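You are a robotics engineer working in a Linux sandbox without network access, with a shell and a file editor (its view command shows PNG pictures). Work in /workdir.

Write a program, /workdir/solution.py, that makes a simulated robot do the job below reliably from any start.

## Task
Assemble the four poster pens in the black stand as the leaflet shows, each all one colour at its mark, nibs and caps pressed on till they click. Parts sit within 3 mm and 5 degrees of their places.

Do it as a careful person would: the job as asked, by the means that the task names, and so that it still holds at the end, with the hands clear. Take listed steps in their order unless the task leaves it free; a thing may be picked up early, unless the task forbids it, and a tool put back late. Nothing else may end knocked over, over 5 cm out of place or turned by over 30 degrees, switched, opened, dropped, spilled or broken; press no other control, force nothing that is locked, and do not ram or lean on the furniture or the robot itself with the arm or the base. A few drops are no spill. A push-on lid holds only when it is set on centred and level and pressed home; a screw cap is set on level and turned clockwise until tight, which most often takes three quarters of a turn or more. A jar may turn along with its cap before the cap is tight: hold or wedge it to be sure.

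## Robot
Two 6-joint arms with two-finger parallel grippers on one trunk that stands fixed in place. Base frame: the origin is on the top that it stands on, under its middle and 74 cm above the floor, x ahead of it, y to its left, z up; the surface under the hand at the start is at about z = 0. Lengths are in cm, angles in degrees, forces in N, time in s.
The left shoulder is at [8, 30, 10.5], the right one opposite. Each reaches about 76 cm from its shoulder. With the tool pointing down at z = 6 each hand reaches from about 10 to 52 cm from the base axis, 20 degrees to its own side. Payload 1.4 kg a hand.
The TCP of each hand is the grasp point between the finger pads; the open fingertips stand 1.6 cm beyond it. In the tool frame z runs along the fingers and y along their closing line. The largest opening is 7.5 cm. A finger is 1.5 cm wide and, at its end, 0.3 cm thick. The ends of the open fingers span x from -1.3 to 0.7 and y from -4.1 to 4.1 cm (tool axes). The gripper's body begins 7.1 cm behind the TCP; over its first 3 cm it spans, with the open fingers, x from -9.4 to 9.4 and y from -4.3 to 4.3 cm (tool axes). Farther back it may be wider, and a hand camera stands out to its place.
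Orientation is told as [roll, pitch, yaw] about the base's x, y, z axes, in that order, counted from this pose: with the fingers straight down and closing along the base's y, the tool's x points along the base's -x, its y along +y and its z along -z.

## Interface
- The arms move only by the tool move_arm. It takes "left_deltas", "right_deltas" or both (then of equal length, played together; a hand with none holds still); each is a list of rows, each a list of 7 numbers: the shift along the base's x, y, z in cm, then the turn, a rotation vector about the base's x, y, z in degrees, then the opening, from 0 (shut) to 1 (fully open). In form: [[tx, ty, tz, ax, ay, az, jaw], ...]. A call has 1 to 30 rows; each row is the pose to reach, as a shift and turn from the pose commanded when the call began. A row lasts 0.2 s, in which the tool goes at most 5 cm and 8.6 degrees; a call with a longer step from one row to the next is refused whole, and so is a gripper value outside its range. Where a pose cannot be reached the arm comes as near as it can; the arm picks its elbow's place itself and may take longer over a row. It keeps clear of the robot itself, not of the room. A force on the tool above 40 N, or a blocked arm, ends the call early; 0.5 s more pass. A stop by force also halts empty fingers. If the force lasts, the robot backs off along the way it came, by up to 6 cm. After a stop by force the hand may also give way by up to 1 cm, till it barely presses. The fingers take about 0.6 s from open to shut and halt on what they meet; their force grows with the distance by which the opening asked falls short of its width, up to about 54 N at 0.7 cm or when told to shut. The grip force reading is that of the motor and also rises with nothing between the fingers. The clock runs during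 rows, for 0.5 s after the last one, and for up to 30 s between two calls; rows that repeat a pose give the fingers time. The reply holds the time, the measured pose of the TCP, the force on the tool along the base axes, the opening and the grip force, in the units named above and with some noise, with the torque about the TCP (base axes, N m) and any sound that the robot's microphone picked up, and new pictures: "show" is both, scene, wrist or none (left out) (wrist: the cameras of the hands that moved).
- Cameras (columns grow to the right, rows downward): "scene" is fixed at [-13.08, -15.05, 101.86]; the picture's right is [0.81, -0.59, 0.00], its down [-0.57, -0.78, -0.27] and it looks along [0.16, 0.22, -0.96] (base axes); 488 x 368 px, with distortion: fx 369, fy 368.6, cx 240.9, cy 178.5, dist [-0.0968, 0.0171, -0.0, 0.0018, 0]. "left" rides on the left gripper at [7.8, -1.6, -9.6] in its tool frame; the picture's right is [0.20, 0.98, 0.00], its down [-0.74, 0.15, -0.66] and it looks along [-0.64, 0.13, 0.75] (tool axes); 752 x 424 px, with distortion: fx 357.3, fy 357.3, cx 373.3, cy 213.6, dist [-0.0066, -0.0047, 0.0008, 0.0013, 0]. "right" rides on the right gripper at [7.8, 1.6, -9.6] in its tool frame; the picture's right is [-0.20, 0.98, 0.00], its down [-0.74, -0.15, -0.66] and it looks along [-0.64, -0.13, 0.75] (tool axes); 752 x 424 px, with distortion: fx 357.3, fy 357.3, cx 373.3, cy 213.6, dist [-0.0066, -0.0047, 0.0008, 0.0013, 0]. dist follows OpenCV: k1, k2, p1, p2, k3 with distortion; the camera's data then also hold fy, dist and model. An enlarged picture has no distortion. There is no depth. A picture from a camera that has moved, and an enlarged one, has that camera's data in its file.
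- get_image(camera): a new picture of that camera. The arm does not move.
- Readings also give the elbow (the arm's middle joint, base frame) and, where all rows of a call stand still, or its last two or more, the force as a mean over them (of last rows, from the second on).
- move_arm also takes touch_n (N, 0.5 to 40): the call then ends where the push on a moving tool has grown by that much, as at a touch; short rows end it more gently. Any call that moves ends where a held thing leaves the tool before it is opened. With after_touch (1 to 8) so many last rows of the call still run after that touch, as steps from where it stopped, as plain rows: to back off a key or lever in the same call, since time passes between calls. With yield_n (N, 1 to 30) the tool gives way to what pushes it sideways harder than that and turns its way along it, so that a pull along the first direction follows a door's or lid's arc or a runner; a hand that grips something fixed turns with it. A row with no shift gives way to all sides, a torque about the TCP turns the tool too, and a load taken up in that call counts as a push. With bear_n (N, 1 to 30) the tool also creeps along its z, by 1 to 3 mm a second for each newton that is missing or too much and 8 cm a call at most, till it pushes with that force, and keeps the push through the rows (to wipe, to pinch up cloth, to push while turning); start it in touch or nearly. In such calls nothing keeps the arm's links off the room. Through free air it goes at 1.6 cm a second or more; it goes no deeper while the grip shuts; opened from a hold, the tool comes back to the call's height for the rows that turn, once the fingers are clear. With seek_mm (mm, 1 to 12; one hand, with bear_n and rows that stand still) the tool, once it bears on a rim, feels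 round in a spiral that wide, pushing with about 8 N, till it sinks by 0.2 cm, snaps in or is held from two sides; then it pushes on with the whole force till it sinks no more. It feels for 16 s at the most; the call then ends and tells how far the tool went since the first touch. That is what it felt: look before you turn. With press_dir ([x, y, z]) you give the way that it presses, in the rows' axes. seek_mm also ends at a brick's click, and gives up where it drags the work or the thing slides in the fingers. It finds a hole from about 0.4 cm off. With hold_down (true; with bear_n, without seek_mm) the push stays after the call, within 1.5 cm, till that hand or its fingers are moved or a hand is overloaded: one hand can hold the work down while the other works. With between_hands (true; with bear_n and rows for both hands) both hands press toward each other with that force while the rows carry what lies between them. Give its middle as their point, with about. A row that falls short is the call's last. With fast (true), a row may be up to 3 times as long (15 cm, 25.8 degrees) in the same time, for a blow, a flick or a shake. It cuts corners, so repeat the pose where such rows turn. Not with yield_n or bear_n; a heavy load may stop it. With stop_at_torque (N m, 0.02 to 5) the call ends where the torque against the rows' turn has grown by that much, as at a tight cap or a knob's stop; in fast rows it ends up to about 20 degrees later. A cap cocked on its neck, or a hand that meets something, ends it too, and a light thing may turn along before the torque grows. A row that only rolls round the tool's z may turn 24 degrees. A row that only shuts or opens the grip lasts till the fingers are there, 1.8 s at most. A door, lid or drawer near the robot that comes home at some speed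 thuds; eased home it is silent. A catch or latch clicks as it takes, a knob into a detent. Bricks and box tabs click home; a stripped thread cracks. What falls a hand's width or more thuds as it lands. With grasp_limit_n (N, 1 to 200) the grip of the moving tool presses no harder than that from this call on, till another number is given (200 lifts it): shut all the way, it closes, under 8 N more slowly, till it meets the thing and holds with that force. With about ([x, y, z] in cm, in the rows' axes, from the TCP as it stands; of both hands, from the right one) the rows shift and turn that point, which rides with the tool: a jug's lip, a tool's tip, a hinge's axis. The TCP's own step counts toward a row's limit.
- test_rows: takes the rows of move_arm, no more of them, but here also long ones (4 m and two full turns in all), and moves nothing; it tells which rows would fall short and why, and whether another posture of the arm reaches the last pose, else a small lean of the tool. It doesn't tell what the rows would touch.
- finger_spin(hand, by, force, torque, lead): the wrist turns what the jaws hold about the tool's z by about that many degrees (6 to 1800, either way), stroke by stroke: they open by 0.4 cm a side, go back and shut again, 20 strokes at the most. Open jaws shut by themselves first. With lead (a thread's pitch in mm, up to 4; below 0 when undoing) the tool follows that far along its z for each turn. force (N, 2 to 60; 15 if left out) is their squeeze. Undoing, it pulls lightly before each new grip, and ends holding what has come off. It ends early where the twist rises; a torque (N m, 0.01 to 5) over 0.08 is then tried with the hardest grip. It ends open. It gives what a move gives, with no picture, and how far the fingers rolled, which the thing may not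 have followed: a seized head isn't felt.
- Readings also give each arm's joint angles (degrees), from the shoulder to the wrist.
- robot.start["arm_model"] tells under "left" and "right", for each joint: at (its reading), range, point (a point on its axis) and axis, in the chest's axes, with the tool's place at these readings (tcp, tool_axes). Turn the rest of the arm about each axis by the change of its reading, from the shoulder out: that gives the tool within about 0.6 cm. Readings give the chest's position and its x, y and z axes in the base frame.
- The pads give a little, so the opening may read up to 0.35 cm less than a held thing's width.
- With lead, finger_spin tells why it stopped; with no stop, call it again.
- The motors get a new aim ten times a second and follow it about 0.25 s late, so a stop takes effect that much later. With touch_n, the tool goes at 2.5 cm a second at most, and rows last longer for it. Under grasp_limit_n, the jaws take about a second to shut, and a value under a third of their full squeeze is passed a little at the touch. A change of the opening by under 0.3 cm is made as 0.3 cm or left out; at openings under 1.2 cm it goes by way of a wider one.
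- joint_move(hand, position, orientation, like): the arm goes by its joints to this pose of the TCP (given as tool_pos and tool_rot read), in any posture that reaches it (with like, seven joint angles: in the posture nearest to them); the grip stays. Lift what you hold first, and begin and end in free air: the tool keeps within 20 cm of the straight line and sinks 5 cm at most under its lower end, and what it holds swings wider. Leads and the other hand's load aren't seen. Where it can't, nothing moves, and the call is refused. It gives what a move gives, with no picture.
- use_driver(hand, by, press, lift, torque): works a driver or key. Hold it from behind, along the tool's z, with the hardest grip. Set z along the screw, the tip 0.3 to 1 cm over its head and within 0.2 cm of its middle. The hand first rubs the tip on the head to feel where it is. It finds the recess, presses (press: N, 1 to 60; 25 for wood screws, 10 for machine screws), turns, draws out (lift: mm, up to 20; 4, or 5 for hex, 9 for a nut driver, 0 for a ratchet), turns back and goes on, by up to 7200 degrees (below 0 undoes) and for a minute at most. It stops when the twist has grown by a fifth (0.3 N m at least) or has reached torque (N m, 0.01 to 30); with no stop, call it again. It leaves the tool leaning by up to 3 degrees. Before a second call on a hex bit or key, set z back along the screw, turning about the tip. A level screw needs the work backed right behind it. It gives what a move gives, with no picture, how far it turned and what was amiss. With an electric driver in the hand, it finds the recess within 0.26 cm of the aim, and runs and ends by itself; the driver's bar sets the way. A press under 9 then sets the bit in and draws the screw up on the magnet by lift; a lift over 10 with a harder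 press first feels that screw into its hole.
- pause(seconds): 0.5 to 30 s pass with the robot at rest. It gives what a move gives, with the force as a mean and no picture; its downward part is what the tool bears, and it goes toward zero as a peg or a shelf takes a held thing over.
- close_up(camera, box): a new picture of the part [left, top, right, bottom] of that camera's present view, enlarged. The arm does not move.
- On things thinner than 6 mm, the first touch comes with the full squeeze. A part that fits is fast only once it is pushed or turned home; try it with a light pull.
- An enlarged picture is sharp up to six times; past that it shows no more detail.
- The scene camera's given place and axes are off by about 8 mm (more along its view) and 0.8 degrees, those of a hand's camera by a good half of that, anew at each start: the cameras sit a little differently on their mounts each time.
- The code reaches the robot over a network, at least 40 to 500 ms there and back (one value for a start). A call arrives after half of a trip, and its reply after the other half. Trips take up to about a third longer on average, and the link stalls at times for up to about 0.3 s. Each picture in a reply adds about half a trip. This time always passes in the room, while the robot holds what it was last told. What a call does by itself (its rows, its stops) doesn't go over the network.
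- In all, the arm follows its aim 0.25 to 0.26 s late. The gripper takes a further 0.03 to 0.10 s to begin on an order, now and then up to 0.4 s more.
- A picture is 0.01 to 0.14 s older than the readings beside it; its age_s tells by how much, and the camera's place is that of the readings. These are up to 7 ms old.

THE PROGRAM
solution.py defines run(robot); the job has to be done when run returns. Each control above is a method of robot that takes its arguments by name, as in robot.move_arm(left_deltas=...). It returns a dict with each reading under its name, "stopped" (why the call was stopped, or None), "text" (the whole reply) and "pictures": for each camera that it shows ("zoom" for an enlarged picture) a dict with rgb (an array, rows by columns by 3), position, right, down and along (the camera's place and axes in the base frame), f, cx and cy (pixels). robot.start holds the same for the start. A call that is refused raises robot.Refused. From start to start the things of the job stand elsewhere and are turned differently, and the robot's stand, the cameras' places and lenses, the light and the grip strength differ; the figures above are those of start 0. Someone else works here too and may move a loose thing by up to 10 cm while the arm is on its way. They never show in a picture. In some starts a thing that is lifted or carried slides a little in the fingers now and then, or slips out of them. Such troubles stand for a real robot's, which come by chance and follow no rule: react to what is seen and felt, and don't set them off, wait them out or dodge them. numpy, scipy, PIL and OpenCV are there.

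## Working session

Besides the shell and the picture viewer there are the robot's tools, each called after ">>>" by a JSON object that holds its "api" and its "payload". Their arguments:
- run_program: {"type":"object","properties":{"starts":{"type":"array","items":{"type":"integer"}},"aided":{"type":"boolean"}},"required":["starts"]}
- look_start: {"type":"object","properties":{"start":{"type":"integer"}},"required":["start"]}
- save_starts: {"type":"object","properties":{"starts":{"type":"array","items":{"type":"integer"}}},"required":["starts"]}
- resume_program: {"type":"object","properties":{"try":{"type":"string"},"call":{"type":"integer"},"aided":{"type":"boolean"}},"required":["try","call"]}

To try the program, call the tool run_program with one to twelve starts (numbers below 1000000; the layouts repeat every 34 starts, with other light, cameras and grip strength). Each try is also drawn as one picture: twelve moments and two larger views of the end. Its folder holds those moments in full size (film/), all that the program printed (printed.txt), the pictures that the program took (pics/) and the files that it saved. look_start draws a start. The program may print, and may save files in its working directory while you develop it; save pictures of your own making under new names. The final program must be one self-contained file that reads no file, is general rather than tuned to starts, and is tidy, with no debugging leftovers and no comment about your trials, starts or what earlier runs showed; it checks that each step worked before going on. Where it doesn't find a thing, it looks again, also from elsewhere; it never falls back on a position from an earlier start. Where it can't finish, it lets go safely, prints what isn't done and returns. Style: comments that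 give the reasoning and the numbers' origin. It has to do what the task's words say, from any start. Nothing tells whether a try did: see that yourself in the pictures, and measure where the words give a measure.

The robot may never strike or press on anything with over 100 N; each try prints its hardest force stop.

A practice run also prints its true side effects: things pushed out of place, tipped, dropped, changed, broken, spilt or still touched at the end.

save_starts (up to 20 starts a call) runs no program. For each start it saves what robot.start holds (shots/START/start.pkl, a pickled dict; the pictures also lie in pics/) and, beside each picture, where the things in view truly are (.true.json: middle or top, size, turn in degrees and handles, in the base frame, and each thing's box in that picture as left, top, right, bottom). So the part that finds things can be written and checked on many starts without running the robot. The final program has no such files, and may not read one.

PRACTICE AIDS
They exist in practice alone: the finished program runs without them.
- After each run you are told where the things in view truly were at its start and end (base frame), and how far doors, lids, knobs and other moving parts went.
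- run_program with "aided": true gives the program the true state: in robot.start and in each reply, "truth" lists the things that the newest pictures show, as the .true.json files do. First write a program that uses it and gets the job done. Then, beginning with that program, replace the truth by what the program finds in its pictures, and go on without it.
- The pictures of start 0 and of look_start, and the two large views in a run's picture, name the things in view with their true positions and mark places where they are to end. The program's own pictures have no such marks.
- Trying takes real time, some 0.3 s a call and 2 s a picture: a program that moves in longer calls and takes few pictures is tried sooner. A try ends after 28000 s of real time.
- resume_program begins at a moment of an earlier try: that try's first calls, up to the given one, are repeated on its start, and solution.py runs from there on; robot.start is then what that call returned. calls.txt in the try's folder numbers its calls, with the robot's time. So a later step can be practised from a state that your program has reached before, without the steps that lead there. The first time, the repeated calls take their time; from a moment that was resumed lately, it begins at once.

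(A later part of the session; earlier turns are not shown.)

```bash
cd /workdir && cat src/45_calib.py src/50_parts.py
```

```text
# ------------------------------------------------------------------------------------------------
# Calibration. A joint's reading is off by a nearly constant angle (up to 4 degrees) and an arm's
# foot by up to 1.5 cm; pictures of the stand from different postures give both away.
# ------------------------------------------------------------------------------------------------

def calibrate(arms, marks, sightings):
    """Sets both arms' errors and camera mounts; gives the landmarks' poses and each sighting's misfit.

    marks are the landmarks' rough poses. A sighting is a landmark's number, a view, the landmark's
    pose in that view's camera frame, and that pose's covariance."""
    numbers, views, seen, covariances = zip(*sightings)
    # Play in the gears is not modelled; it adds about 0.5 mm and 0.15 degrees.
    scales = np.linalg.inv(np.linalg.cholesky(np.array(covariances) + np.diag([0.05] * 3 + [0.15] * 3) ** 2))
    joints, foot, mount = [1, 0.6, 0.6, 3, 3, 3], [1, 0.4, 0.3, 0.4, 0.8, 0.01], [0.06] * 3 + [0.3] * 3
    spread = np.array(2 * (joints + foot + mount) + len(marks) * [9, 9, 30])
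    q = np.array([view.q for view in views])

    def marks_at(x):
        moves = x[36:].reshape(-1, 3)
        return np.array(marks) @ shift(moves * [1, 1, 0]) @ turn(2, moves[:, 2])

    def misfits(x):
        cameras = np.zeros((len(views), 4, 4))
        for arm, own in zip(arms, x[:36].reshape(2, 3, 6)):
            middle = shift([6, 30 * SIDES[arm.side], 10.5])
            arm.errors, arm.base = own[0], middle @ twist(own[1]) @ inverse(middle)
            arm.mount = arm.finger_mount @ twist(own[2])
            mine = np.array([view.arm is arm for view in views])
            cameras[mine] = arm.true_tool(q[mine]) @ arm.mount
        return (scales @ untwist(inverse(cameras @ np.array(seen)) @ marks_at(x)[list(numbers)])[..., None])[..., 0]

    x = np.zeros(len(spread))
    for loss in ("soft_l1", "cauchy"):
        x = least_squares(lambda x: np.r_[misfits(x).ravel(), x / spread], x, x_scale=spread,
                          loss=loss, f_scale=3, max_nfev=40).x
    return marks_at(x), length(misfits(x))


def levelled(at, height=0.0):
    return shift([*at[:2, 3], height]) @ turn(2, np.degrees(np.arctan2(at[1, 0], at[0, 0])))


# ------------------------------------------------------------------------------------------------
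# The leaflet (an obstacle, with pens printed on it) and the two wooden racks
# ------------------------------------------------------------------------------------------------

LEAFLET_WIDTH, LEAFLET_SLOPE = 42.0, 30.0


def rays_of(view, px):
    xy = (px - view.centre) / view.f
    for _ in range(2):
        xy = xy + (px - view.pixels(np.c_[xy, np.ones(len(xy))])) / view.f
    return unit(np.c_[xy, np.ones(len(xy))]) @ view.camera[:3, :3].T


def textured_points(views):
    """Points in space of the picture features that two views share."""
    sift, matcher, features, cloud = cv2.SIFT_create(700), cv2.BFMatcher(), [], [np.zeros((0, 3))]
    for view in views:
        keys, codes = sift.detectAndCompute(cv2.cvtColor(view.rgb, cv2.COLOR_RGB2GRAY), None)
        if len(keys) > 10:
            features.append((view.camera[:3, 3], rays_of(view, np.array([k.pt for k in keys])), codes))
    for (eye, rays, codes), (other_eye, other_rays, other_codes) in itertools.combinations(features, 2):
        pairs = [(m.queryIdx, m.trainIdx) for m, n in matcher.knnMatch(codes, other_codes, 2)
                 if m.distance < 0.75 * n.distance]
        if not pairs:
            continue
        a, b = rays[np.array(pairs)[:, 0]], other_rays[np.array(pairs)[:, 1]]
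        normal = np.cross(a, b)
        reach = np.cross(other_eye - eye, [b, a]) * normal / np.maximum((normal**2).sum(1, keepdims=True), 1e-9)
        here, there = eye + a * reach[0].sum(1)[:, None], other_eye + b * reach[1].sum(1)[:, None]
        good = (length(here - there) < 0.4) & (length(normal) > 0.25) & (reach.sum(2) > 14).all(0)
        cloud.append((here + there)[good] / 2)
    return np.vstack(cloud)


def find_leaflet(views, random):
    """The leaflet as a slab: it is the one large printed plane that leans back and faces the robot."""
    cloud = textured_points(views)
    cloud = cloud[(cloud[:, 2] > 1) & (cloud[:, 2] < LEAFLET_SLOPE) & (abs(cloud[:, 0] - 45) < 25)]
    cloud = cloud[np.unique(np.round(cloud), axis=0, return_index=True)[1]]
    if len(cloud) < 40:
        return None
    a, b, c = cloud[random.integers(len(cloud), size=(3, 1500))]
    normals = unit(np.cross(b - a, c - a))
    near = (abs(((cloud - a[:, None]) * normals[:, None]).sum(-1)) < 0.5) & (abs(normals[:, :1]) > 0.5)
    on = near[near.sum(1).argmax()]
    if on.sum() < 40:
        return None
    for _ in range(3):
        middle = cloud[on].mean(0)
        normal = np.linalg.svd(cloud[on] - middle, full_matrices=False)[2][2]
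        on = abs((cloud - middle) @ normal) < 0.5
    face = along(normal * -np.sign(normal[0]), middle)  # its x points down the slope
    low, high = np.percentile(carry(inverse(face), cloud[on])[:, 1], [2, 98])
    foot, unseen = -middle[2] / face[2, 0], max(LEAFLET_WIDTH - (high - low), 2)
    return Box(face @ shift([foot - LEAFLET_SLOPE / 2, (low + high) / 2, -4]),
               (LEAFLET_SLOPE + 1, high - low + 2 * unseen, 8), 0.3)

# ------------------------------------------------------------------------------------------------
# The pens' parts are turned shapes. A part's frame lies at the end that goes down, z along its axis.
# ------------------------------------------------------------------------------------------------

AIR, TINTED, WHITE, MOUTH = range(4)


class Shape:
    """profile: radius, height and the look of the surface from there on, from the bottom to the top."""

    def __init__(self, name, profile, rods, sunk, lying):
        self.name, self.rods, self.sunk, self.lying = name, rods, sunk, lying
        self.r, self.z, looks = np.array(profile, float).T
        self.looks, self.length, self.radius = looks[:-1].astype(int), self.z[-1], self.r.max()
        self.slopes = unit(np.c_[np.diff(self.r), np.diff(self.z)])
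        self.normals = self.slopes[:, ::-1] * [1, -1]
        self.rings = np.array([circle(z * Z, r, 16)[0] for r, z in zip(self.r, self.z)])

    def balls(self, at):
        return np.vstack([ball_chain(*carry(at, [low * Z, high * Z]), radius, int((high - low) / radius) + 2)
                          for radius, low, high in self.rods])

    def hull(self, at):
        return carry(at, self.rings.reshape(-1, 3))

    def cast(self, eye, rays):
        """How far these unit rays go till they hit the shape (inf if they miss), and what they hit."""
        (nr, nz), r0, z0 = self.normals.T, self.r[:-1], self.z[:-1]
        # On a cone, nr * radius = level - nz * z; squared, that is a quadratic in the distance.
        level, climb = nr * r0 + nz * (z0 - eye[2]), -nz * rays[:, 2:]
        a = nr**2 * (rays[:, :2] ** 2).sum(1, keepdims=True) - climb**2
        b = nr**2 * (rays[:, :2] @ eye[:2])[:, None] - level * climb
        root = b**2 - a * (nr**2 * (eye[:2] @ eye[:2]) - level**2)
        far = (-b + np.array([-1, 1])[:, None, None] * np.sqrt(np.maximum(root, 0))) / np.where(abs(a) < 1e-12, 1e-12, a)
        hits = eye + far[..., None] * rays[:, None]
        dr, dz = length(hits[..., :2]) - r0, hits[..., 2] - z0
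        run = dr * self.slopes[:, 0] + dz * self.slopes[:, 1]
        on = (abs(dr * nr + dz * nz) < 1e-4) & (run >= 0) & (run <= np.hypot(np.diff(self.r), np.diff(self.z)))
        far = np.where(on, far, np.inf).min(0)
        return far.min(1), np.where(np.isfinite(far.min(1)), self.looks[far.argmin(1)], AIR)

    def edges(self, eye, blur):
        """Outline and colour borders as seen from eye: points, tangents, outward directions, inner look.

        Edges of strips that look narrower than the angle blur (radians) are left out."""
        heading, away = np.arctan2(eye[1], eye[0]), np.hypot(*eye[:2]) + 1e-9
        pieces = []
        for k, (nr, nz) in enumerate(self.normals):
            count = int(abs(self.z[k + 1] - self.z[k]) * (9 if self.length < 5 else 5))
            cosine = (nr * self.r[k] + nz * (self.z[k] - eye[2])) / (nr * away) if count else 1
            for side in (-1, 1) if abs(cosine) < 1 else ():
                angle, share = heading + side * np.arccos(cosine), (np.arange(count)[:, None] + 0.5) / count
                radial = np.array([np.cos(angle), np.sin(angle), 0])
                a, b = (self.r[j] * radial + self.z[j] * Z for j in (k, k + 1))
                pieces.append((a + share * (b - a), np.tile(unit(b - a), (count, 1)),
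                               np.tile(nr * radial + nz * Z, (count, 1)), np.full(count, self.looks[k])))
        for k in range(1, len(self.looks)):
            points, tangents, radial = circle(self.z[k] * Z, self.r[k], int(8 + 44 * self.r[k]))
            below, above = (nr * radial + nz * Z for nr, nz in self.normals[k - 1:k + 1])
            faces = [((eye - points) * normal).sum(1) > 0 for normal in (below, above)]
            (dr, dz), (next_dr, next_dz) = self.slopes[k - 1:k + 1]
            looks = self.looks[k - 1:k + 1]
            rim = (faces[0] != faces[1]) & (dr * next_dz - dz * next_dr > 0)
            pieces.append((points[rim], tangents[rim], (below + above)[rim], np.where(faces[0], *looks)[rim]))
            onward, both = (dr + next_dr) * radial + (dz + next_dz) * Z, faces[0] & faces[1]
            for inner, sign in zip(looks, (1, -1)) if looks[0] != looks[1] else ():
                if inner == MOUTH or MOUTH not in looks:
                    pieces.append((points[both], tangents[both], sign * onward[both], np.full(both.sum(), inner)))
        points, tangents, outward, looks = map(np.concatenate, zip(*pieces))
        rays = unit(points - eye)
        across = unit(np.cross(rays, tangents))
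        across *= np.sign((across * outward).sum(1, keepdims=True))
        free = self.cast(eye, unit(rays + 3e-4 * across))[0] > length(points - eye) - 0.15
        free &= self.cast(eye, unit(rays - blur * across))[1] == looks
        return points[free], tangents[free], outward[free], looks[free]


# Measured in enlarged pictures. The rods (radius, from, to) stand in for the shape as an obstacle.
BARREL = Shape("barrel", [(0, 0, TINTED), (0.82, 0, TINTED), (0.9, 0.1, TINTED), (0.9, 5.73, WHITE), (0.9, 6.34, TINTED),
                          (0.9, 9.2, TINTED), (0.715, 9.2, MOUTH), (0, 9.2, AIR)], [(0.9, 0, 9.2)], 1.8, (90, 75, 105))
CORE = Shape("core", [(0, 0, TINTED), (0.51, 0, TINTED), (0.58, 0.12, TINTED), (0.58, 7.78, TINTED), (0.51, 7.9, TINTED),
                      (0, 7.9, AIR)], [(0.58, 0, 7.9)], 1.8, (90, 72))
NIB = Shape("nib", [(0, 0, WHITE), (0.5, 0, WHITE), (0.63, 0.15, WHITE), (0.63, 0.8, WHITE), (0.9, 0.8, TINTED),
                    (0.9, 1.08, WHITE), (0.68, 1.08, WHITE), (0.68, 2.4, WHITE), (0.405, 3.1, WHITE), (0.32, 3.1, TINTED),
                    (0.32, 3.6, TINTED), (0.095, 4.1, TINTED), (0, 4.1, AIR)],
            [(0.67, 0, 2.6), (0.9, 0.8, 1.1), (0.4, 2.6, 4.1)], 0.8, (99, 70, 120))
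CAP = Shape("cap", [(0, 0, MOUTH), (0.76, 0, TINTED), (0.975, 0, TINTED), (0.975, 3.75, TINTED), (0.88, 4.0, TINTED),
                    (0, 4.0, AIR)], [(0.98, 0, 4.0)], 0, (90, 60, 120))
SHAPES = (BARREL, CORE, NIB, CAP)


class Part:
    def __init__(self, shape, colour):
        self.shape, self.colour, self.name = shape, colour, COLOURS[colour] + " " + shape.name
        self.pose = None  # not known, or in a hand
        self.fitted, self.clicked, self.last_place = False, False, None
        self.sought = True  # till it is known where it is, and which way round
        self.failures, self.tried = 0, []  # tried: the tool's poses in which it was to be gripped

    def solids(self, at=None):
        at = self.pose if at is None else at
        return [] if at is None else [Rod(*carry(at, [low * Z, high * Z]), radius, self.colour)
                                      for radius, low, high in self.shape.rods]

    def lose(self, near):
        self.pose, self.last_place = None, near[:3, 3]
        self.sought, self.fitted, self.clicked = True, False, False

    def outline(self, solids=()):
        """For fit_outline; solids are what may hide the part."""

        def outline(view, at):
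            points, tangents, outward, looks = self.shape.edges(view.eye_in(at), 4 / view.f[0])
            seen = view.sees(carry(at, points), solids, 0.06)
            looks = looks[seen, None]

            def suits(inner, outer):
                own, beyond = (colour_shares(side, view.white)[..., self.colour] for side in (inner, outer))
                pale = ramp(inner.min(-1) / (inner.max(-1) + 1), 0.45, 0.65) * ramp(inner.max(-1), 45, 75)
                # The glossy sides mirror the table; there, the colour 4 pixels further in has to do.
                change = np.log((inner + 8) / (outer + 8)) @ TINTS[self.colour]
                own = np.maximum(own, np.pad(own, ((0, 0), (8, 0)))[:, :-8] * ramp(change, 0.03, 0.15))
                return np.select([looks == TINTED, looks == WHITE], [own * (1 - 0.5 * beyond), pale],
                                 0.4 + 0.6 * beyond * brighter_outside(inner, outer))

            return points[seen], tangents[seen], outward[seen], suits

        return outline
```

```bash
cd /workdir && cat src/55_find.py
```

```text
# ------------------------------------------------------------------------------------------------
# Finding the racks: each picture votes for where the table's map shows wood
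# ------------------------------------------------------------------------------------------------

MAP_STEP, MAP_CORNER, MAP_SIZE = 0.25, np.array([2.0, -40.0, 1.9]), (160, 520)
RACK_SIZE, RACK_HEIGHTS = np.array([19.0, 9.5]), (1.4, 2.4)
ROW_Y, PEG_RADIUS, PEG_HEIGHT = 2.6, 0.65, 0.8  # the low rack has a row of holes and a row of pegs


def wood_share(rgb, white):
    hsv = hsv_of(rgb, white)
    return ramp(abs(hsv[..., 0] - 28), 22, 14) * ramp(hsv[..., 1], 0.13, 0.24) * ramp(hsv[..., 1], 0.7, 0.58)


class Rack:
    def __init__(self, top):
        self.top, self.height = top, min(RACK_HEIGHTS, key=lambda height: abs(height - top[2, 3]))
        self.solid = Box(top @ shift(-Z * self.height / 2), (*RACK_SIZE, self.height))
        self.peg_side = 0

    def under(self, points):
        return (abs(carry(inverse(self.top), points)[..., :2]) < RACK_SIZE / 2).all(-1)

    def outline(self, solids=()):
        def outline(view, at):
            points, tangents, outward = rectangle([0, 0, 0], RACK_SIZE, 30)
            # A side that faces the camera shows its foot as well as its top edge.
            facing = ((view.eye_in(at) - points) * outward).sum(1) > 5
            points = np.vstack([points, points[facing][::2] - self.height * Z])
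            tangents, outward = (np.vstack([part, part[facing][::2]]) for part in (tangents, outward))
            seen = view.sees(carry(at, points), solids)
            crease = np.r_[facing, np.zeros(len(points) - len(facing), bool)][seen, None]

            def suits(inner, outer):
                return wood_share(inner, view.white) * (1 - 0.7 * wood_share(outer, view.white) * ~crease)

            return points[seen], tangents[seen], outward[seen], suits

        return outline


def best_views(views, points, solids, count):
    """The views that show these points largest."""
    worth = [view.sees(points, solids).mean() ** 2 * view.f[0] / length(points[0] - view.camera[:3, 3]) for view in views]
    return [views[k] for k in np.argsort(worth)[::-1][:count] if worth[k] > 0.3 * max(worth, default=0)]


def sight_rack(view, rack):
    """The rack's fit in one picture, if that shows most of its outline."""
    fit = fit_outline([view], rack.outline(), rack.top, [0.6, 0.6, 0.4, 1, 1, 1.5], 0.6)
    return fit if fit.found > 0.55 and fit.count > 70 else None


def find_racks(views, screens):
    """Up to two wooden rectangles, each at the height at which its edges agree best."""
    cells = grid(*map(np.arange, MAP_SIZE), [0]) * MAP_STEP + MAP_CORNER
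    wood, total = np.zeros((2, len(cells)))
    for view in views:
        px, lines = view.project(cells), view.camera[:3, 3] - cells
        # Near views from above count most; what the parts cover counts for nothing.
        worth = ramp(length(lines), 70, 25) * ramp(unit(lines)[:, 2], 0.3, 0.8) * view.inside(px)
        worth *= sample(open_pixels(view, screens) * (1 - shares_of(view).max(-1)), px)
        wood, total = wood + worth * (sample(wood_share(view.smooth, view.white), px) - 0.5), total + worth
    wood = (wood / (total + 0.1)).reshape(MAP_SIZE)
    places, headings, scores = grid(*[np.arange(-48, 49) * MAP_STEP] * 2, [0]), np.arange(-180, 0, 3), []
    for heading in headings:
        out = (abs(carry(turn(2, -heading), places)[:, :2]) - RACK_SIZE / 2).max(1).reshape(97, 97)
        inner, border = out < 0, (out > 0.3) & (out < 1.5)
        scores.append(cv2.filter2D(wood, -1, inner / inner.sum() - border / border.sum(), borderType=cv2.BORDER_CONSTANT))
    scores, racks = np.array(scores), []
    while len(racks) < 2 and scores.max() > 0.25:
        k, i, j = np.unravel_index(scores.argmax(), scores.shape)
        scores[:, max(i - 60, 0):i + 60, max(j - 60, 0):j + 60] = 0
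        middle = (MAP_CORNER + np.array([i, j, 0]) * MAP_STEP) * [1, 1, 0]
        tries = [Rack(shift(middle + height * Z) @ turn(2, headings[k])) for height in RACK_HEIGHTS]
        near = best_views(views, carry(tries[0].top, grid([-7, 7], [-3, 3], [0])), screens, 6)
        fits = [fit_outline(near, rack.outline(), rack.top, [1, 1, 0.01, 0.01, 0.01, 4], 0.8) for rack in tries]
        rack = Rack(max(fits, key=lambda fit: fit.found).pose)
        note("rack?", rack.top[:3, 3], np.array([f.found for f in fits]))
        if any(sight_rack(view, rack) for view in near):  # a wooden floor or a carton has no such outline
            racks.append(rack)
    return racks


# ------------------------------------------------------------------------------------------------
# Finding a part in one enlarged picture: its drawing is slid over each patch of its colour in all
# the attitudes in which it may rest, and the best matches are fitted to the edges.
# ------------------------------------------------------------------------------------------------

def open_pixels(view, screens):
    """1 where the picture shows the table or what is on it, 0 where the hand or a screen is in the way."""
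    width, height = view.size // 4
    floor = on_plane(view, grid(np.arange(height), np.arange(width))[:, ::-1] * 4 + 1.5, 0.3)
    near = length(floor - view.camera[:3, 3]) < 80
    near[near] = view.sees(floor[near], screens, 0.25)
    return cv2.resize(near.reshape(height, width).astype(np.float32), tuple(view.size))


def paint(canvas, to_canvas, view, shape, at, sunk=0.0):
    """Draws the shape's looks, far sections first; its lowest `sunk` cm are in a hole."""
    px = np.int32(8 * to_canvas(view.project(carry(at, np.maximum(shape.rings, [-9, -9, sunk]).reshape(-1, 3)))))
    px = px.reshape(len(shape.z), -1, 2)
    eye = (view.camera[:3, 3] - at[:3, 3]) @ at[:3, 2]
    for k in np.argsort(-abs(shape.z[1:] + shape.z[:-1] - 2 * eye)):
        if shape.z[k + 1] > max(shape.z[k], sunk):
            cv2.fillConvexPoly(canvas, cv2.convexHull(px[k:k + 2].reshape(-1, 2)), int(shape.looks[k]), shift=3)
    return canvas


def unexplained(view, screens, parts):
    """The open pixels, less those that the known parts cover."""
    known = np.zeros(view.size[::-1], np.uint8)
    for part in parts:
        if part.pose is not None and not part.sought and view.inside(view.project(carry(part.pose, part.shape.z[:, None] * Z)), -60).any():
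            paint(known, lambda px: px, view, part.shape, part.pose)
    rim = 1 + 2 * int(0.2 * view.f[0] / view.camera[2, 3])
    return open_pixels(view, screens) * (cv2.dilate(known, np.ones((rim, rim), np.uint8)) == AIR)


def patches(view, colour, unknown):
    """Middles (pixels) and rough areas (square cm) of the unexplained patches of a colour."""
    scale = view.f[0] / length(on_plane(view, view.size[None] / 2, 2)[0] - view.camera[:3, 3])
    own = (shares_of(view)[..., colour] * unknown > 0.5).astype(np.uint8)
    own = cv2.morphologyEx(own, cv2.MORPH_OPEN, np.ones((1 + int(scale / 14),) * 2, np.uint8))
    count, labels = cv2.connectedComponents(cv2.dilate(own, np.ones((1 + int(0.7 * scale),) * 2, np.uint8)))
    groups = [np.argwhere((labels == k) & (own > 0))[:, ::-1] for k in range(1, min(count, 40))]
    groups = sorted((group for group in groups if len(group) > max(8, 0.08 * scale**2)), key=len, reverse=True)
    return [(group.mean(0), len(group) / scale**2) for group in groups[:6]]


def guesses(view, part, px, unknown, support):
    """The poses in which the part's drawing suits the colours round this pixel best."""
    shape, step = part.shape, 0.11 if part.shape is NIB else 0.18
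    scale = length(on_plane(view, px[None], 2)[0] - view.camera[:3, 3]) / view.f[0] / step
    half, slide = int((shape.length / 2 + 1.4) * 1.3 / step), int(2.6 / step)
    warp = np.c_[scale * np.eye(2), half + slide - scale * px]
    pale = ramp(hsv_of(view.smooth, view.white)[..., 1], 0.3, 0.2) * ramp(view.smooth.max(-1) / np.median(view.smooth), 0.6, 1.1)
    own, pale, known = (cv2.warpAffine(cv2.blur(np.float32(image * unknown), (1 + int(1 / scale),) * 2), warp,
                                       (2 * (half + slide) + 1,) * 2) for image in (shares_of(view)[..., part.colour], pale, 1))
    options = []
    for tilt, heading in [(0, 0), (180, 0)] + list(itertools.product(shape.lying, range(0, 360, 15))):
        attitude = turn(2, heading) @ turn(1, tilt) @ shift(-Z * shape.length / 2)
        rise = -shape.hull(attitude)[:, 2].min()
        ground = support(on_plane(view, px[None], rise + 0.7))[0] if tilt in (0, 180, shape.lying[0]) else 0
        sunk = min(shape.sunk, ground) if tilt == 0 else 0
        at = shift(on_plane(view, px[None], ground + rise - sunk)[0]) @ attitude
        looks = paint(np.zeros((2 * half + 1,) * 2, np.uint8), lambda p: (p - px) * scale + half, view, shape, at, sunk)
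        tinted, white, near = np.float32(looks == TINTED), np.float32(looks == WHITE), cv2.dilate(looks, np.ones((7, 7)))

        def overlap(image, drawing):
            return cv2.matchTemplate(image, np.float32(drawing), cv2.TM_CCORR)

        score = 2 * overlap(own, tinted) / (np.maximum(overlap(known, tinted), 0.7 * tinted.sum()) + overlap(own, near > 0) + 1)
        if shape is NIB:
            score *= 0.4 + 0.6 * overlap(pale, white) / (white.sum() + 1)
        moved = (np.array(np.unravel_index(score.argmax(), score.shape)[::-1]) - slide) / scale
        options.append((score.max() + 0.04 * (tilt in (0, shape.lying[0])),
                        shift(on_plane(view, (px + moved)[None], ground + rise - sunk)[0]) @ attitude))
    chosen = []
    for score, at in sorted(options, key=lambda option: -option[0]):
        if score > (0.3 if shape is NIB else 0.65) and all(angle_between(at[:3, 2], other[:3, 2]) > 28 for other in chosen):
            chosen.append(at)
    return chosen[:4]


def likeness(view, part, at, solids):
    """How well the part's colour fills its outline at this pose, and no more than that (0 to 1)."""
    shape, eye = part.shape, view.eye_in(at)
    sight = unit(shape.length / 2 * Z - eye)
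    across = unit(np.cross(sight, Z))
    lengthwise = np.cross(across, sight)
    half = shape.length / 2 * lengthwise[2] + shape.radius * abs(sight[2]) + 0.7
    probes = grid(np.linspace(-half, half, 56), np.linspace(-1, 1, 22) * (shape.radius + 0.4))
    rays = unit(shape.length / 2 * Z + probes @ [lengthwise, across] - eye)
    far, looks = shape.cast(eye, rays)
    # Rays that miss the part are followed to where they pass its axis.
    passing = eye[2] - rays[:, 2] * (rays[:, :2] @ eye[:2]) / np.maximum(1 - rays[:, 2] ** 2, 1e-6)
    beside = ((np.clip(passing, 0, shape.length)[:, None] * Z - eye) * rays).sum(1)
    points = carry(at, eye + rays * np.where(looks == AIR, beside, far)[:, None])
    seen = view.sees(points, solids, 0.06) & (looks != MOUTH)
    kin = [solid for solid in solids if solid.colour == part.colour]  # these may show behind it
    seen &= (looks != AIR) | ~in_shadow(carry(at, eye + rays * (beside + 12)[:, None]), view.camera[:3, 3], kin, 0.1)
    own = sample(shares_of(view), view.project(points))[:, part.colour] * seen
    return 2 * own @ (looks == TINTED) / ((seen & (looks == TINTED)).sum() + own.sum() + 3)


def fit_part(views, part, guess, solids, spread=None, reach=0.4, prior=None):
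    """Fits a part to pictures; the fit's merit tells how surely it is there, by the last of them."""
    view, lean = views[-1], 1.5 if abs(guess[2, 2]) > 0.99 else 12
    fit = fit_outline(views, part.outline(solids), guess, [*(spread or [0.6] * 3 + [lean] * 2), 0.01], reach, prior)
    shown = len(part.outline(solids)(view, fit.pose)[0]) / (1 + len(part.shape.edges(view.eye_in(fit.pose), 4 / view.f[0])[0]))
    fit.merit = fit.found * likeness(view, part, fit.pose, solids) * ramp(shown, 0.2, 0.5)
    return fit


def end_for_end(shape, at):
    return at @ shift(shape.length * Z) @ turn(1, 180)


def mouth_contrast(view, at, solids):
    """How much the rim at a cap's foot differs from what it encloses; None if too little of it shows."""
    rim, inside = (carry(at, circle(0 * Z, radius, 48)[0]) for radius in (0.84, 0.62))
    seen = view.sees(rim, solids, 0.1) & view.sees(inside, solids, 0.1)
    if seen.mean() < 0.55 or -unit(view.eye_in(at))[2] * view.f[0] / length(view.eye_in(at)) < 11:
        return None
    rim, inside = (np.log(sample(view.smooth, view.project(ring[seen])).max(-1) + 10) for ring in (rim, inside))
    return np.percentile(abs(rim - inside), 30)


def right_way_round(view, part, fit, solids):
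    """The fit, turned end for end if need be; fit.settled tells whether the picture could decide that.

    A cap's outline is much the same from both ends, but its closed end is all of one shade."""
    fit.settled = True
    if part.shape is CORE and fit.pose[2, 2] < 0:  # its ends are alike
        fit.pose = end_for_end(CORE, fit.pose)
    if part.shape is CAP:
        other = fit_part([view], part, end_for_end(CAP, fit.pose), solids, reach=0.25)
        mouth_near, mouth_far = (fit, other) if view.eye_in(fit.pose)[2] < CAP.length / 2 else (other, fit)
        contrast = mouth_contrast(view, mouth_near.pose, solids)
        note("   flip", contrast, fit.found, other.found)
        fit = fit if contrast is None else mouth_near if contrast > 0.06 else mouth_far
        fit.settled = contrast is not None
    return fit


def rested(view, shape, at, support):
    """The pose slid along the line of sight till the part rests; its size tells its distance less well."""
    middle = carry(at, [shape.length / 2 * Z])
    ground, upright = support(middle)[0], at[2, 2] > 0.98
    levels = [ground, max(ground - shape.sunk, 0) if upright else 0]
    gap = min((shape.hull(at)[:, 2].min() - level for level in levels), key=abs)
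    sight = middle[0] - view.camera[:3, 3]
    return shift(-sight * gap / min(sight[2], -0.4 * length(sight))) @ at if abs(gap) < 0.7 + 0.4 * upright else at


def find_part(view, part, unknown, solids, support):
    """The best fit of a part anywhere in a picture, or None."""
    fits = []
    for px, area in patches(view, part.colour, unknown):
        if (area < 2.2) if part.shape is NIB else (area > 1.2):
            fits += [fit_part([view], part, guess, solids) for guess in guesses(view, part, px, unknown, support)]
    best = max(fits, key=lambda fit: fit.merit, default=None)
    return right_way_round(view, part, best, solids) if best and best.merit > 0.3 else None


def borne_out(views, view, part, at, solids):
    """The best merit of a find in pictures from other sides; a middling one if there are none.

    One picture alone may pass a barrel off as a core, or put a part at the wrong distance."""
    hull = part.shape.hull(at)[::8]
    views = [other for other in views if angle_between(other.camera[:3, 3] - hull[0], view.camera[:3, 3] - hull[0]) > 25
             and length(other.camera[:3, 3] - hull[0]) < 55 and other.sees(hull, solids).mean() > 0.6]
    merits = [fit_part([other], part, at, solids, [0.25] * 3 + [3] * 2, 0.5).merit for other in best_views(views, hull, solids, 3)]
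    return max(merits + [0.35 - 0.15 * len(merits)])
```

```bash
cd /workdir && cat src/60_cell.py
```

```text
# ------------------------------------------------------------------------------------------------
# The work cell: what is known of the room, and how to get about in it and look at it
# ------------------------------------------------------------------------------------------------

# The hands keep to the near part of the table, which they can survey. What lies beyond counts as filled.
NEAR_AREA = grid(np.arange(10, 35, 4), np.arange(-30, 80, 4), [1])
BEYOND = [Box(shift([67, 0, 0]), (60, 260, 26)), Box(shift([76, 0, 20]), (50, 260, 80)),
          Box(shift([-27, 0, 0]), (40, 260, 40))]
# Until the survey is done: no part is taller than 11 cm, and a leaflet may lean back behind them.
UNSURVEYED = [Box(shift([40, 0, 0]), (64, 260, 22)), Box(shift([31.5, 40, 0]) @ turn(1, 27) @ shift([6, 0, 16]), (12, 124, 32))]


# The merit above which a fit is taken for the part; false fits seldom pass 0.4.
SURE = {BARREL: 0.62, CORE: 0.7, NIB: 0.52, CAP: 0.7}
STAND = "stand"


def parked(side):
    """Folded up high and turned outward, clear of the other arm's way."""
    return np.array([92 * SIDES[side], -22, 85, 72, 0, 0], float)


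class Cell:
    def __init__(self, robot):
        self.random = np.random.default_rng(0)
        self.arms = [Arm(robot, side) for side in SIDES]
        self.views, self.stand, self.leaflet, self.racks = [], None, None, []
        self.parts = {(shape, colour): Part(shape, colour) for shape in SHAPES for colour in range(4)}
        self.surveyed, self.sightings = False, []

    def other(self, arm):
        return self.arms[arm is self.arms[0]]

    def solids(self, without=()):
        """All that stands on the table, but for the given parts and racks (or STAND)."""
        solids = robot_body() + ([self.leaflet] if self.leaflet else [])
        solids += [rack.solid for rack in self.racks if rack not in without] + self.pegs()
        if self.stand is not None and STAND not in without:
            solids.append(Box(self.stand @ shift(Z * STAND_SIZE[2] / 2), STAND_SIZE))
        return solids + [solid for part in self.parts.values() if part not in without for solid in part.solids()]

    def pegs(self):
        """The bare pegs: in the row where caps stand, across from the nibs."""
        pegs = []
        for rack in self.racks:
            feet = [(part.shape, carry(inverse(rack.top), part.pose[None, :3, 3])[0]) for part in self.parts.values()
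                    if part.pose is not None and part.pose[2, 2] > 0.99 and rack.under(part.pose[None, :3, 3])[0]]
            rack.peg_side = np.sign(sum(foot[1] * ((shape is CAP) - (shape is NIB)) for shape, foot in feet)) or rack.peg_side
            rows = [ROW_Y * rack.peg_side] if rack.peg_side else [-ROW_Y, ROW_Y]
            pegs += [Rod(*carry(rack.top, [place, place + PEG_HEIGHT * Z]), PEG_RADIUS) for place in grid(SLOT_X, rows, [0])
                     if rack.height == RACK_HEIGHTS[0] and all(length((foot - place)[:2]) > 1 for _, foot in feet)]
        return pegs

    def screens(self):
        """What hides the table, or shows the pens' colours without being a part."""
        marks = [Box(self.stand @ shift([0, MARK_Y, MARK_TOP]), (18, 2, 0.1))]
        return robot_body() + marks + ([self.leaflet] if self.leaflet else [])

    def support(self, points):
        """The height of the surface under these points."""
        on_stand = (abs(carry(inverse(self.stand), points)[..., :2]) < STAND_SIZE[:2] / 2).all(-1)
        return np.max([on_stand * STAND_SIZE[2]] + [rack.under(points) * rack.height for rack in self.racks], 0)

    def arm_solids(self, arm, q):
        """An arm as rods, for the other one to keep off."""
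        frames = arm.true_links(q)
        joints = [frames[k][:3, 3] for k in (1, 2, 3)] + [carry(frames[5], [[0, 0, 3]])[0], frames[6][:3, 3]]
        hand = Box(frames[6] @ shift([0.5, 0, -6]), (21, 9, 15))
        return [Rod(a - 3 * unit(b - a), b + 3 * unit(b - a), 6) for a, b in zip(joints, joints[1:4])] + [hand]

    def space(self, arm, opening, without=(), other_at=None):
        other = self.other(arm)
        solids = self.solids(without) + BEYOND + ([] if self.surveyed else UNSURVEYED)
        solids += self.arm_solids(other, other.q if other_at is None else other_at)
        return Space(arm, opening, solids, arm.part is not None and arm.part not in without)

    def go(self, arm, goal):
        """Takes an arm to these joint angles; the other one is parked first."""
        other = self.other(arm)
        if abs(other.q - parked(other.side)).max() > 8:
            self.travel(other, parked(other.side))
        self.travel(arm, goal)

    def travel(self, arm, goal):
        way = self.space(arm, arm.opening).path(arm.q, goal, self.random)
        arm.local = np.eye(4)
        if way is None or not arm.follow(way):
            raise Trouble("the %s arm found no free way" % arm.side)

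    def viewpoints(self, arm, targets, distances, elevations, count):
        """Free postures in which the camera has one of the targets a little above the fingertips."""
        tries, draw = 40 * count, self.random.uniform
        aims = targets[self.random.integers(len(targets), size=tries)]
        cameras = (shift(aims) @ turn(2, draw(-180, 180, tries)) @ turn(1, 90 + draw(*elevations, tries))
                   @ turn(2, draw(30, 150, tries)) @ shift(-Z * draw(*distances, (tries, 1))) @ turn(0, -17))
        q = arm.joints_for(cameras @ inverse(arm.mount))
        q = q[joint_room(q) > 4][:4 * count]
        space = self.space(arm, FULL_OPENING, other_at=parked(self.other(arm).side))
        return q[space.clearance(q) > (2 if self.surveyed else 2.9)][:count]

    def sight_lines(self, arm, q, points):
        """From the points to the camera in each posture; and which of them the picture would show."""
        tools = arm.true_tool(q)
        cameras = tools @ arm.mount
        shown = arm.lens.inside(arm.lens.pixels(carry(inverse(cameras), points)), 12)
        in_hand = carry(inverse(tools), points)
        shown[shown] = ~behind_hand(in_hand[shown], arm.mount[:3, 3], arm.opening, 0.3)
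        return cameras[:, None, :3, 3] - points, shown

    def look_over(self, points, earlier, distances=(22, 40)):
        """Takes the picture that adds most to the earlier views of these points."""
        seen = [(view.camera[:3, 3] - points, view.sees(points, self.solids())) for view in earlier]
        best = (0, None, None)
        for arm in self.arms:
            q = self.viewpoints(arm, points, distances, (45, 90), 120)
            if not len(q):
                continue
            lines, shown = self.sight_lines(arm, q, points)
            gain = shown * ramp(length(lines), 60, 24) * ramp(unit(lines)[..., 2], 0.4, 0.75)
            for line, was_seen in seen:  # a view from nearly the same side adds little
                again = 0.35 + 0.6 * ramp(angle_between(lines, line), 35, 10)
                gain = gain * (1 - again * was_seen * ramp(length(line), 55, 28))
            for k in np.argsort(-gain.sum(1))[:12]:
                score = gain[k] @ ~in_shadow(points, points[0] + lines[k, 0], self.solids(), 0.1)
                score *= 1 if abs(arm.q - parked(arm.side)).max() > 8 else 0.8  # changing arms takes time
                best = max(best, (score, arm, q[k]), key=lambda option: option[0])
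        if best[1] is None:
            raise Trouble("no place to look from")
        self.go(best[1], best[2])
        self.views.append(best[1].look())
        return self.views[-1]

    def measure_mounts(self):
        for arm in self.arms:
            views = [arm.look()]
            for opening in (4.5, 1.5):
                arm.play([arm.command] * 4, jaw=opening)
                views.append(arm.look())
            views.append(arm.zoom(views[-1].project(arm.tool[:3, 3]), 2.5))
            arm.mount = arm.finger_mount = find_mount(views)[0]
            # Folding up before turning keeps the hand above all that has not been seen yet.
            arm.follow([arm.q, np.r_[arm.q[0], parked(arm.side)[1:]], parked(arm.side)])

    def sight_stand(self, view):
        """A sighting of the stand from where the arm is, or None; from afar the picture is enlarged."""
        fit = find_stand(view)
        middle = self.stand if fit is None else fit.pose
        views = [view]
        if middle is not None and length(middle[:3, 3] - view.camera[:3, 3]) > 28:
            views.append(view.arm.zoom(view.project(middle[:3, 3] + 3 * Z), length(middle[:3, 3] - view.camera[:3, 3]) / 19))
            fit = find_stand(views[1]) or fit
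        if fit is None:
            return None
        fit = fit_outline(views, stand_outline(), fit.pose, [2] * 3 + [6] * 3, 0.15)
        # The leaflet shows stands too, but none of them level and on the table.
        if fit.found < 0.7 or abs(fit.pose[2, 3]) > 4 or angle_between(fit.pose[:3, 2], Z) > 12:
            return None
        return 0, view, inverse(view.camera) @ fit.pose, fit.covariance

    def recalibrate(self):
        marks, misfits = calibrate(self.arms, [self.stand] + [rack.top for rack in self.racks], self.sightings)
        self.stand, self.racks = marks[0], [Rack(top) for top in marks[1:]]
        for view in self.views:
            view.place()
        return misfits

    def calibrate_on_stand(self):
        for _ in range(14):
            sighting = self.sight_stand(self.look_over(NEAR_AREA, self.views, (30, 45)))
            if sighting:
                self.stand, self.sightings = levelled(sighting[1].camera @ sighting[2]), [sighting]
                self.recalibrate()
                break
        else:
            raise Trouble("the stand is nowhere to be seen")
        for arm in (sighting[1].arm, self.other(sighting[1].arm)):
            tried = [view.q for _, view, _, _ in self.sightings if view.arm is arm]
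            blocking = robot_body() + self.arm_solids(self.other(arm), parked(self.other(arm).side))
            for _ in range(12):
                if sum(view.arm is arm for _, view, _, _ in self.sightings) >= 5:
                    break
                # Postures as unlike each other as can be tell the most about the joints.
                marks = carry(self.stand, grid(SLOT_X, [MARK_Y, HOLE_Y], [MARK_TOP]))
                far = max(36, length(self.stand[:2, 3] - [6, 30 * SIDES[arm.side]]) - 15)
                q = self.viewpoints(arm, marks[2:6], (19, far), (30, 90), 200)
                lines, shown = self.sight_lines(arm, q, marks)
                novelty = np.min([length(q - old) for old in tried], 0) if tried else 200 - length(q - arm.q)
                order = np.argsort(-novelty * shown.mean(1) ** 3)[:40]
                tried.append(q[min(order, key=lambda k: in_shadow(marks, marks[0] + lines[k, 0], blocking, 0.5).sum() // 2)])
                self.go(arm, tried[-1])
                self.views.append(arm.look())
                sighting = self.sight_stand(self.views[-1])
                if sighting:
                    self.sightings.append(sighting)
                    self.recalibrate()

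    def find_furniture(self):
        """The leaflet and the racks; the racks then extend the calibration to where the parts are."""
        area = NEAR_AREA[abs(NEAR_AREA[:, 1] - self.stand[1, 3]) < 40]
        for count in (4, 3, 3, 3):
            for _ in range(count):
                self.look_over(area, self.views)
            self.leaflet = find_leaflet(self.views, self.random)
            self.racks = find_racks(self.views, self.screens())
            if self.leaflet and len(self.racks) == 2:
                break
        for number, rack in enumerate(self.racks, 1):
            corners = carry(rack.top, grid([-9, 0, 9], [-4.5, 4.5], [0]))
            for arm in self.arms:
                for view in best_views([view for view in self.views if view.arm is arm], corners, self.screens(), 4):
                    fit = sight_rack(view, rack)
                    if fit:
                        self.sightings.append((number, view, inverse(view.camera) @ fit.pose, 2 * fit.covariance))
        self.recalibrate()
        self.leaflet = find_leaflet(self.views, self.random)

    def suspects(self, view, wanted):
        """Pixels and places of the patches in the wanted parts' colours that nothing known explains."""
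        unknown = unexplained(view, self.screens(), self.parts.values())
        spots = np.array([px for colour in {part.colour for part in wanted if part.sought}
                          for px, _ in patches(view, colour, unknown)]).reshape(-1, 2)
        places = on_plane(view, spots, 2)
        near = abs(places[:, 0] - 21) < 23
        return spots[near], places[near]

    def scan(self, wanted, area, count, witnesses=()):
        """Looks for the wanted parts from up to count places, enlarging every patch that may be one.

        witnesses are earlier pictures that still hold."""
        earlier = []
        while len(earlier) < count and any(part.sought for part in wanted):
            hints = [self.suspects(view, wanted)[1] for view in earlier]
            view = self.look_over(np.vstack([area] + 4 * hints), earlier, (20, 32))
            earlier.append(view)
            done = []
            for _ in range(5):
                spots, places = self.suspects(view, wanted)
                far = length(places - view.camera[:3, 3])
                new = (far < 45) & ~np.any([(abs(spots - middle) < reach).all(1) for middle, reach in done], 0)
                if not new.any():
                    break
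                # A window of about 23 x 13 cm round the patch that has most others near it.
                spots, times = spots[new], np.clip(far[new].mean() / 11, 1.6, 4)
                reach = view.size / 2 / times - 3 * view.f[0] / far[new].mean()
                near = (abs(spots - spots[:, None]) < 1.3 * reach).all(-1)
                group = spots[near[near.sum(1).argmax()]]
                done.append(((group.min(0) + group.max(0)) / 2, 1.01 * np.maximum(reach, 0)))
                self.identify(view.arm.zoom(done[-1][0], times), wanted, [*witnesses, *earlier])

    def survey(self):
        self.measure_mounts()
        self.calibrate_on_stand()
        self.find_furniture()
        self.scan(list(self.parts.values()), NEAR_AREA[abs(NEAR_AREA[:, 1] - self.stand[1, 3]) < 40], 12, self.views[:])
        self.surveyed = True

    def search(self, part):
        """Looks for a part round where it was last, then everywhere."""
        if part.last_place is not None:
            self.find_rack_again(part)
            area = grid(np.arange(-10, 11, 2.5), np.arange(-10, 11, 2.5), [1]) + part.last_place * [1, 1, 0]
            self.scan([part], area[area[:, 0] > 5], 4)
        self.scan([part], grid(np.arange(2, 40, 4), np.arange(-40, 84, 4), [1]), 12)
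        if part.pose is None:
            raise Trouble("the %s is nowhere to be seen" % part.name)

    def find_rack_again(self, part):
        """A part that is not in its place may have gone with its rack; then so have the others."""
        for rack in [rack for rack in self.racks if rack.under(part.last_place[None])[0]]:
            area, views = grid(np.arange(-15, 16, 3), np.arange(-15, 16, 3), [0]) + rack.top[:3, 3], []
            while len(views) < 4 and not any(sight_rack(view, rack) for view in views):
                views.append(self.look_over(area, views, (26, 38)))
            for found in find_racks(views, self.screens()) if len(views) == 4 else ():
                if found.height == rack.height:
                    top = min(found.top, found.top @ turn(2, 180), key=lambda top: angle_between(top[:3, 0], rack.top[:3, 0]))
                    move = top @ inverse(rack.top)
                    note("rack moved", step_between(rack.top, top))
                    for other in self.parts.values():
                        if other.pose is not None and rack.under(other.pose[None, :3, 3])[0]:
                            other.pose = move @ other.pose
                    part.last_place = carry(move, [part.last_place])[0]
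                    self.racks[self.racks.index(rack)] = Rack(top)

    def find_stand_again(self):
        """Finds the stand after it may have been moved; what is in it goes along."""
        area, earlier = grid(np.arange(-12, 13, 4), np.arange(-12, 13, 4), [4]) + self.stand[:3, 3], []
        for _ in range(6):
            earlier.append(self.look_over(area, earlier, (28, 40)))
            sighting = self.sight_stand(earlier[-1])
            if sighting:
                move = levelled(earlier[-1].camera @ sighting[2]) @ inverse(self.stand)
                note("stand moved", step_between(self.stand, move @ self.stand))
                self.stand = move @ self.stand
                for part in self.parts.values():
                    part.pose = move @ part.pose if part.fitted else part.pose
                return
        raise Trouble("the stand is nowhere to be seen")

    def identify(self, view, wanted, witnesses):
        for shape in (BARREL, CORE, CAP, NIB):  # the larger parts first, so that they explain their patches
            missing = [part for part in wanted if part.shape is shape and part.sought]
            unknown = unexplained(view, self.screens(), self.parts.values()) if missing else None
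            for part in missing:
                solids = self.solids([part])
                fit = find_part(view, part, unknown, solids, self.support)
                note_fit("seen", view, part, fit)
                if fit:
                    at = rested(view, shape, fit.pose, self.support)
                    second = borne_out(witnesses, view, part, at, solids)
                    note("   second", second, fit.settled)
                    # For false finds the two merits add up to less than 0.9, for true ones mostly to over 1.3.
                    if fit.merit + second > 1.05:
                        part.pose, part.sought = at, not fit.settled
```

```bash
cd /workdir && cat src/70_grips.py
```

```text
# ------------------------------------------------------------------------------------------------
# Grips. The part's axis lies between the pads; the fingers may lean from along it (0) to across it.
# ------------------------------------------------------------------------------------------------

# For each shape: its radius where it is held, that stretch of its length, and the heights down to
# which the fingers may come. They leave free what goes into a hole, and keep off the nib's flange.
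HOLDS = {BARREL: (0.9, 3.2, 9.2, [6.8, 5.2, 3.6]), CORE: (0.58, 2.8, 7.8, [5.6, 4.2, 2.8]),
         NIB: (0.68, 1.1, 2.4, [1.22, 1.5]), CAP: (0.975, 0.2, 3.75, [1.5, 0.7, 2.3])}
# At this lean the wrist is right above the part, so that pressing does not bend it.
BEST_LEAN = 13
PAD_RIM = np.array([[x, 0, z] for z in np.linspace(1.6, -1.6, 33) for x in np.linspace(finger_at(z)[0], FINGER_FRONT, 12)])


def grips_of(shape):
    """The tool's poses in the part's frame, their leans, and their costs."""
    _, low, high, feet = HOLDS[shape]
    lean, reach, foot = grid(np.arange(BEST_LEAN - 102, 92, 6), np.arange(-1.5, 1.6, 0.12), feet).T
    tools = shift(reach[:, None] * X) @ turn(1, -lean) @ FINGERS_DOWN @ shift(-FINGERTIP)
    pad = carry(tools, PAD_RIM)
    tools[:, 2, 3] += foot - np.where(abs(pad[..., 0]) < 0.8, pad[..., 2], 9).min(1)
    # The line of contact should be long, and well inside the pad.
    x, _, z = np.moveaxis(carry(inverse(tools), np.linspace(low, high, 60)[:, None] * Z), -1, 0)
    inside = np.min([1.6 - z, z + 2, FINGER_FRONT - x, 0.75 * (x - finger_at(z)[0])], 0)
    contact = ramp(inside, 0, 0.45).mean(1) * (high - low)
    cost = 2 * ramp(contact, 1.1, 0.3) + ramp(contact, 2.2, 0) + abs(lean - BEST_LEAN) / 30
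    # The camera has to see the part's foot and what is below it: its picture ends 10 degrees off the
    # tool's z. The top of a long part must stay out of the gripper's body.
    x, _, z = np.moveaxis(carry(inverse(tools), [-1.5 * Z, shape.length * Z]), -1, 0)
    sight = np.degrees(np.arctan2(7.8 - x[:, 0], 9.6 + z[:, 0]))
    cost += ramp(sight, 19, 13) + 0.4 * abs(feet[0] - foot)
    good = (contact > 0.35) & (sight > 13) & (z[:, 1] > -4.5)
    return tools[good], lean[good], cost[good]


GRIPS = {shape: grips_of(shape) for shape in SHAPES}


def raised(at, height):
    return shift(np.multiply.outer(height, Z)) @ at


def stretch(arm, at):
    """The cost of working far from the shoulder, where the joints' friction moves the hand most."""
    return 2 * ramp(length(at[:2, 3] - [6, 30 * SIDES[arm.side]]), 30, 70)


class Pick:
    """A way to take a part: the tool's pose and opening, and how far above it the hand waits."""

    def __init__(self, arm, cost, tool, opening, lean, rise, held):
        self.arm, self.cost, self.tool, self.opening, self.lean, self.rise = arm, cost, tool, opening, lean, rise
        self.held = held  # the part in the tool frame, once the fingers have shut


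def picks(cell, arm, part, near=None):
    """Yields the best pick at each lean, the likeliest leans first; near limits them to one hand pose."""
    grips, leans, costs = GRIPS[part.shape]
    waist, upright = HOLDS[part.shape][0], abs(part.pose[2, 2]) > 0.9
    turns = np.arange(0, 360, 15 if upright else 6)
    spin, number = grid(turns, np.arange(len(grips))).astype(int).T
    tools = along(part.pose[:3, 2], part.pose[:3, 3]) @ turn(2, spin) @ grips[number]
    tips = carry(tools, [[-0.65, 0, 1.6], [FINGER_FRONT, 0, 1.6]])[..., 2].min(1)
    top = part.shape.hull(part.pose)[:, 2].max()
    # The hand may sag by a centimetre on arrival; on the way back the part has to leave its hole.
    rise = np.maximum(top - tips + 1.5, part.shape.sunk + 1.3)
    room = np.minimum(joint_room(arm.joints_for(tools)), joint_room(arm.joints_for(raised(tools, rise))))
    cost = costs[number] + ramp(room, 15, 3) + 5 * abs(tools[:, 2, 1]) + stretch(arm, part.pose)
    if near is None:  # a grip that came to nothing is not the first choice again
        cost += sum(1.5 * ramp(length(step_between(old, tools)[:, 3:]), 40, 10) for old in part.tried)
    usable = (room > 3) & (abs(tools[:, 2, 1]) < 0.23) & (tools[:, 2, 2] < -0.3) & (tips > 0.05)
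    if near is not None:
        apart = length(step_between(near.tool, tools)[:, 3:])
        usable, cost = usable & (leans[number] == near.lean) & (apart < 25), cost + apart / 20
    # The gaps between the part and the two fingers; in a tight spot one or both have to be small.
    gaps = [(0.65, 0.65), (0.35, 0.35)] if upright else list(itertools.product((0.65, 0.35, 0.2, 0.05), repeat=2))
    local = [solid for solid in cell.solids([part]) if solid.distance(part.pose[None, :3, 3])[0] < part.shape.length + 4]
    for lean in sorted(set(leans[number[usable]]), key=lambda lean: cost[usable & (leans[number] == lean)].min()):
        rows = np.flatnonzero(usable & (leans[number] == lean))
        if upright:  # nothing limits the depth of the grip, so the best few will do
            rows = rows[costs[number[rows]] <= np.sort(np.unique(costs[number[rows]]))[:3][-1]]
        options = []
        for a, b in gaps:
            opening, beside = 2 * waist + a + b, tools[rows] @ shift(Y * (a - b) / 2)
            points = hand_balls(arm.side, opening)
            points = carry(beside, points[points[:, 2] > -1.5, :3])
            # Raised a little, the fingers' clearance is that to the sides and not that to what is below.
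            touch, side = (np.min([solid.distance(points + height * Z).min(1) for solid in local]
                                  + [points[..., 2].min(1) + height], 0) for height in (0, 0.35))
            play = np.minimum(side, min(a, b))
            total = cost[rows] + 4 * ramp(play, 0.35, 0) + 0.5 * ramp(min(a, b), 0.65, 0.05) + 0.3 * ramp(touch, 0.15, 0)
            options += [(total[k], rows[k], opening, beside[k]) for k in np.flatnonzero((touch > 0.02) & (side > 0.04))]
        best, checked = None, set()
        for total, row, opening, tool in sorted(options, key=lambda option: option[0]):
            if best and total > best.cost:
                break
            if spin[row] in checked:
                continue
            checked.add(spin[row])
            space = cell.space(arm, opening, [part], other_at=parked(cell.other(arm).side))
            body = space.clearance(arm.joints_for(raised(tool, np.array([0, rise[row]]))), fingertips=False).min()
            total += 2 * ramp(body, 1.5, 0.4)
            if body > 0.4 and (best is None or total < best.cost):
                best = Pick(arm, total, tool, opening, lean, rise[row], inverse(turn(2, spin[row]) @ grips[number[row]]))
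        if best:
            yield best


def placings(cell, arm, part, held, goal, rise):
    """The best tool pose that puts the held part at goal, coming from rise cm above; and its cost."""
    tools = goal @ turn(2, np.arange(0, 360, 10)) @ inverse(held)
    q = arm.joints_for(raised(tools[:, None], np.array([0, rise / 2, rise])))
    room = joint_room(q).min(1)
    tools, q, room = tools[room > 1], q[room > 1], room[room > 1]
    if not len(tools):
        return None, np.inf
    pen = [other for other in cell.parts.values() if other.colour == part.colour and other.fitted]
    space = cell.space(arm, 2 * HOLDS[part.shape][0] + 1, [part] + pen, other_at=parked(cell.other(arm).side))
    clear = space.clearance(q.reshape(-1, 6)).reshape(-1, 3).min(1)
    # The camera should see the place past the other pens.
    eyes = (raised(tools, rise) @ arm.mount)[:, :3, 3]
    mouth, others = carry(goal, circle(Z * (rise - 1.5), 1.0, 8)[0]), cell.solids([part] + pen)
    hidden = np.array([in_shadow(mouth, eye, others, 0.1).mean() for eye in eyes])
    cost = 2 * ramp(clear, 1.8, 0.4) + 1.5 * ramp(room, 20, 4) + 3 * hidden + 1.5 * stretch(arm, goal) + abs(q[:, 0, 4]) / 90
    # The grip that comes about differs a little from the planned one, so plans should not go to the limits.
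    cost += 4 * ramp(clear, 0.7, 0.2) + 4 * ramp(room, 6, 1)
    cost[clear < 0.2] = np.inf
    return tools[cost.argmin()], cost.min()


def plan(cell, part, goal, rise):
    """The cheapest pick from which the part can be put at goal (any pick if goal is None), or None."""
    best, best_cost = None, np.inf
    for arm in cell.arms:
        for pick in picks(cell, arm, part):
            if pick.cost > best_cost + 1.5:
                break
            cost = pick.cost + 0.3 * (abs(arm.q - parked(arm.side)).max() < 8)
            if cost < best_cost and goal is not None:
                cost += placings(cell, arm, part, pick.held, goal, rise)[1]
            if cost < best_cost:
                best, best_cost = pick, cost
    note("plan", part.name, best and '%s lean %d open %.2f cost %.2f %.2f' % (best.arm.side, best.lean, best.opening, best.cost, best_cost), best and best.held[:3, 3])
    return best
```

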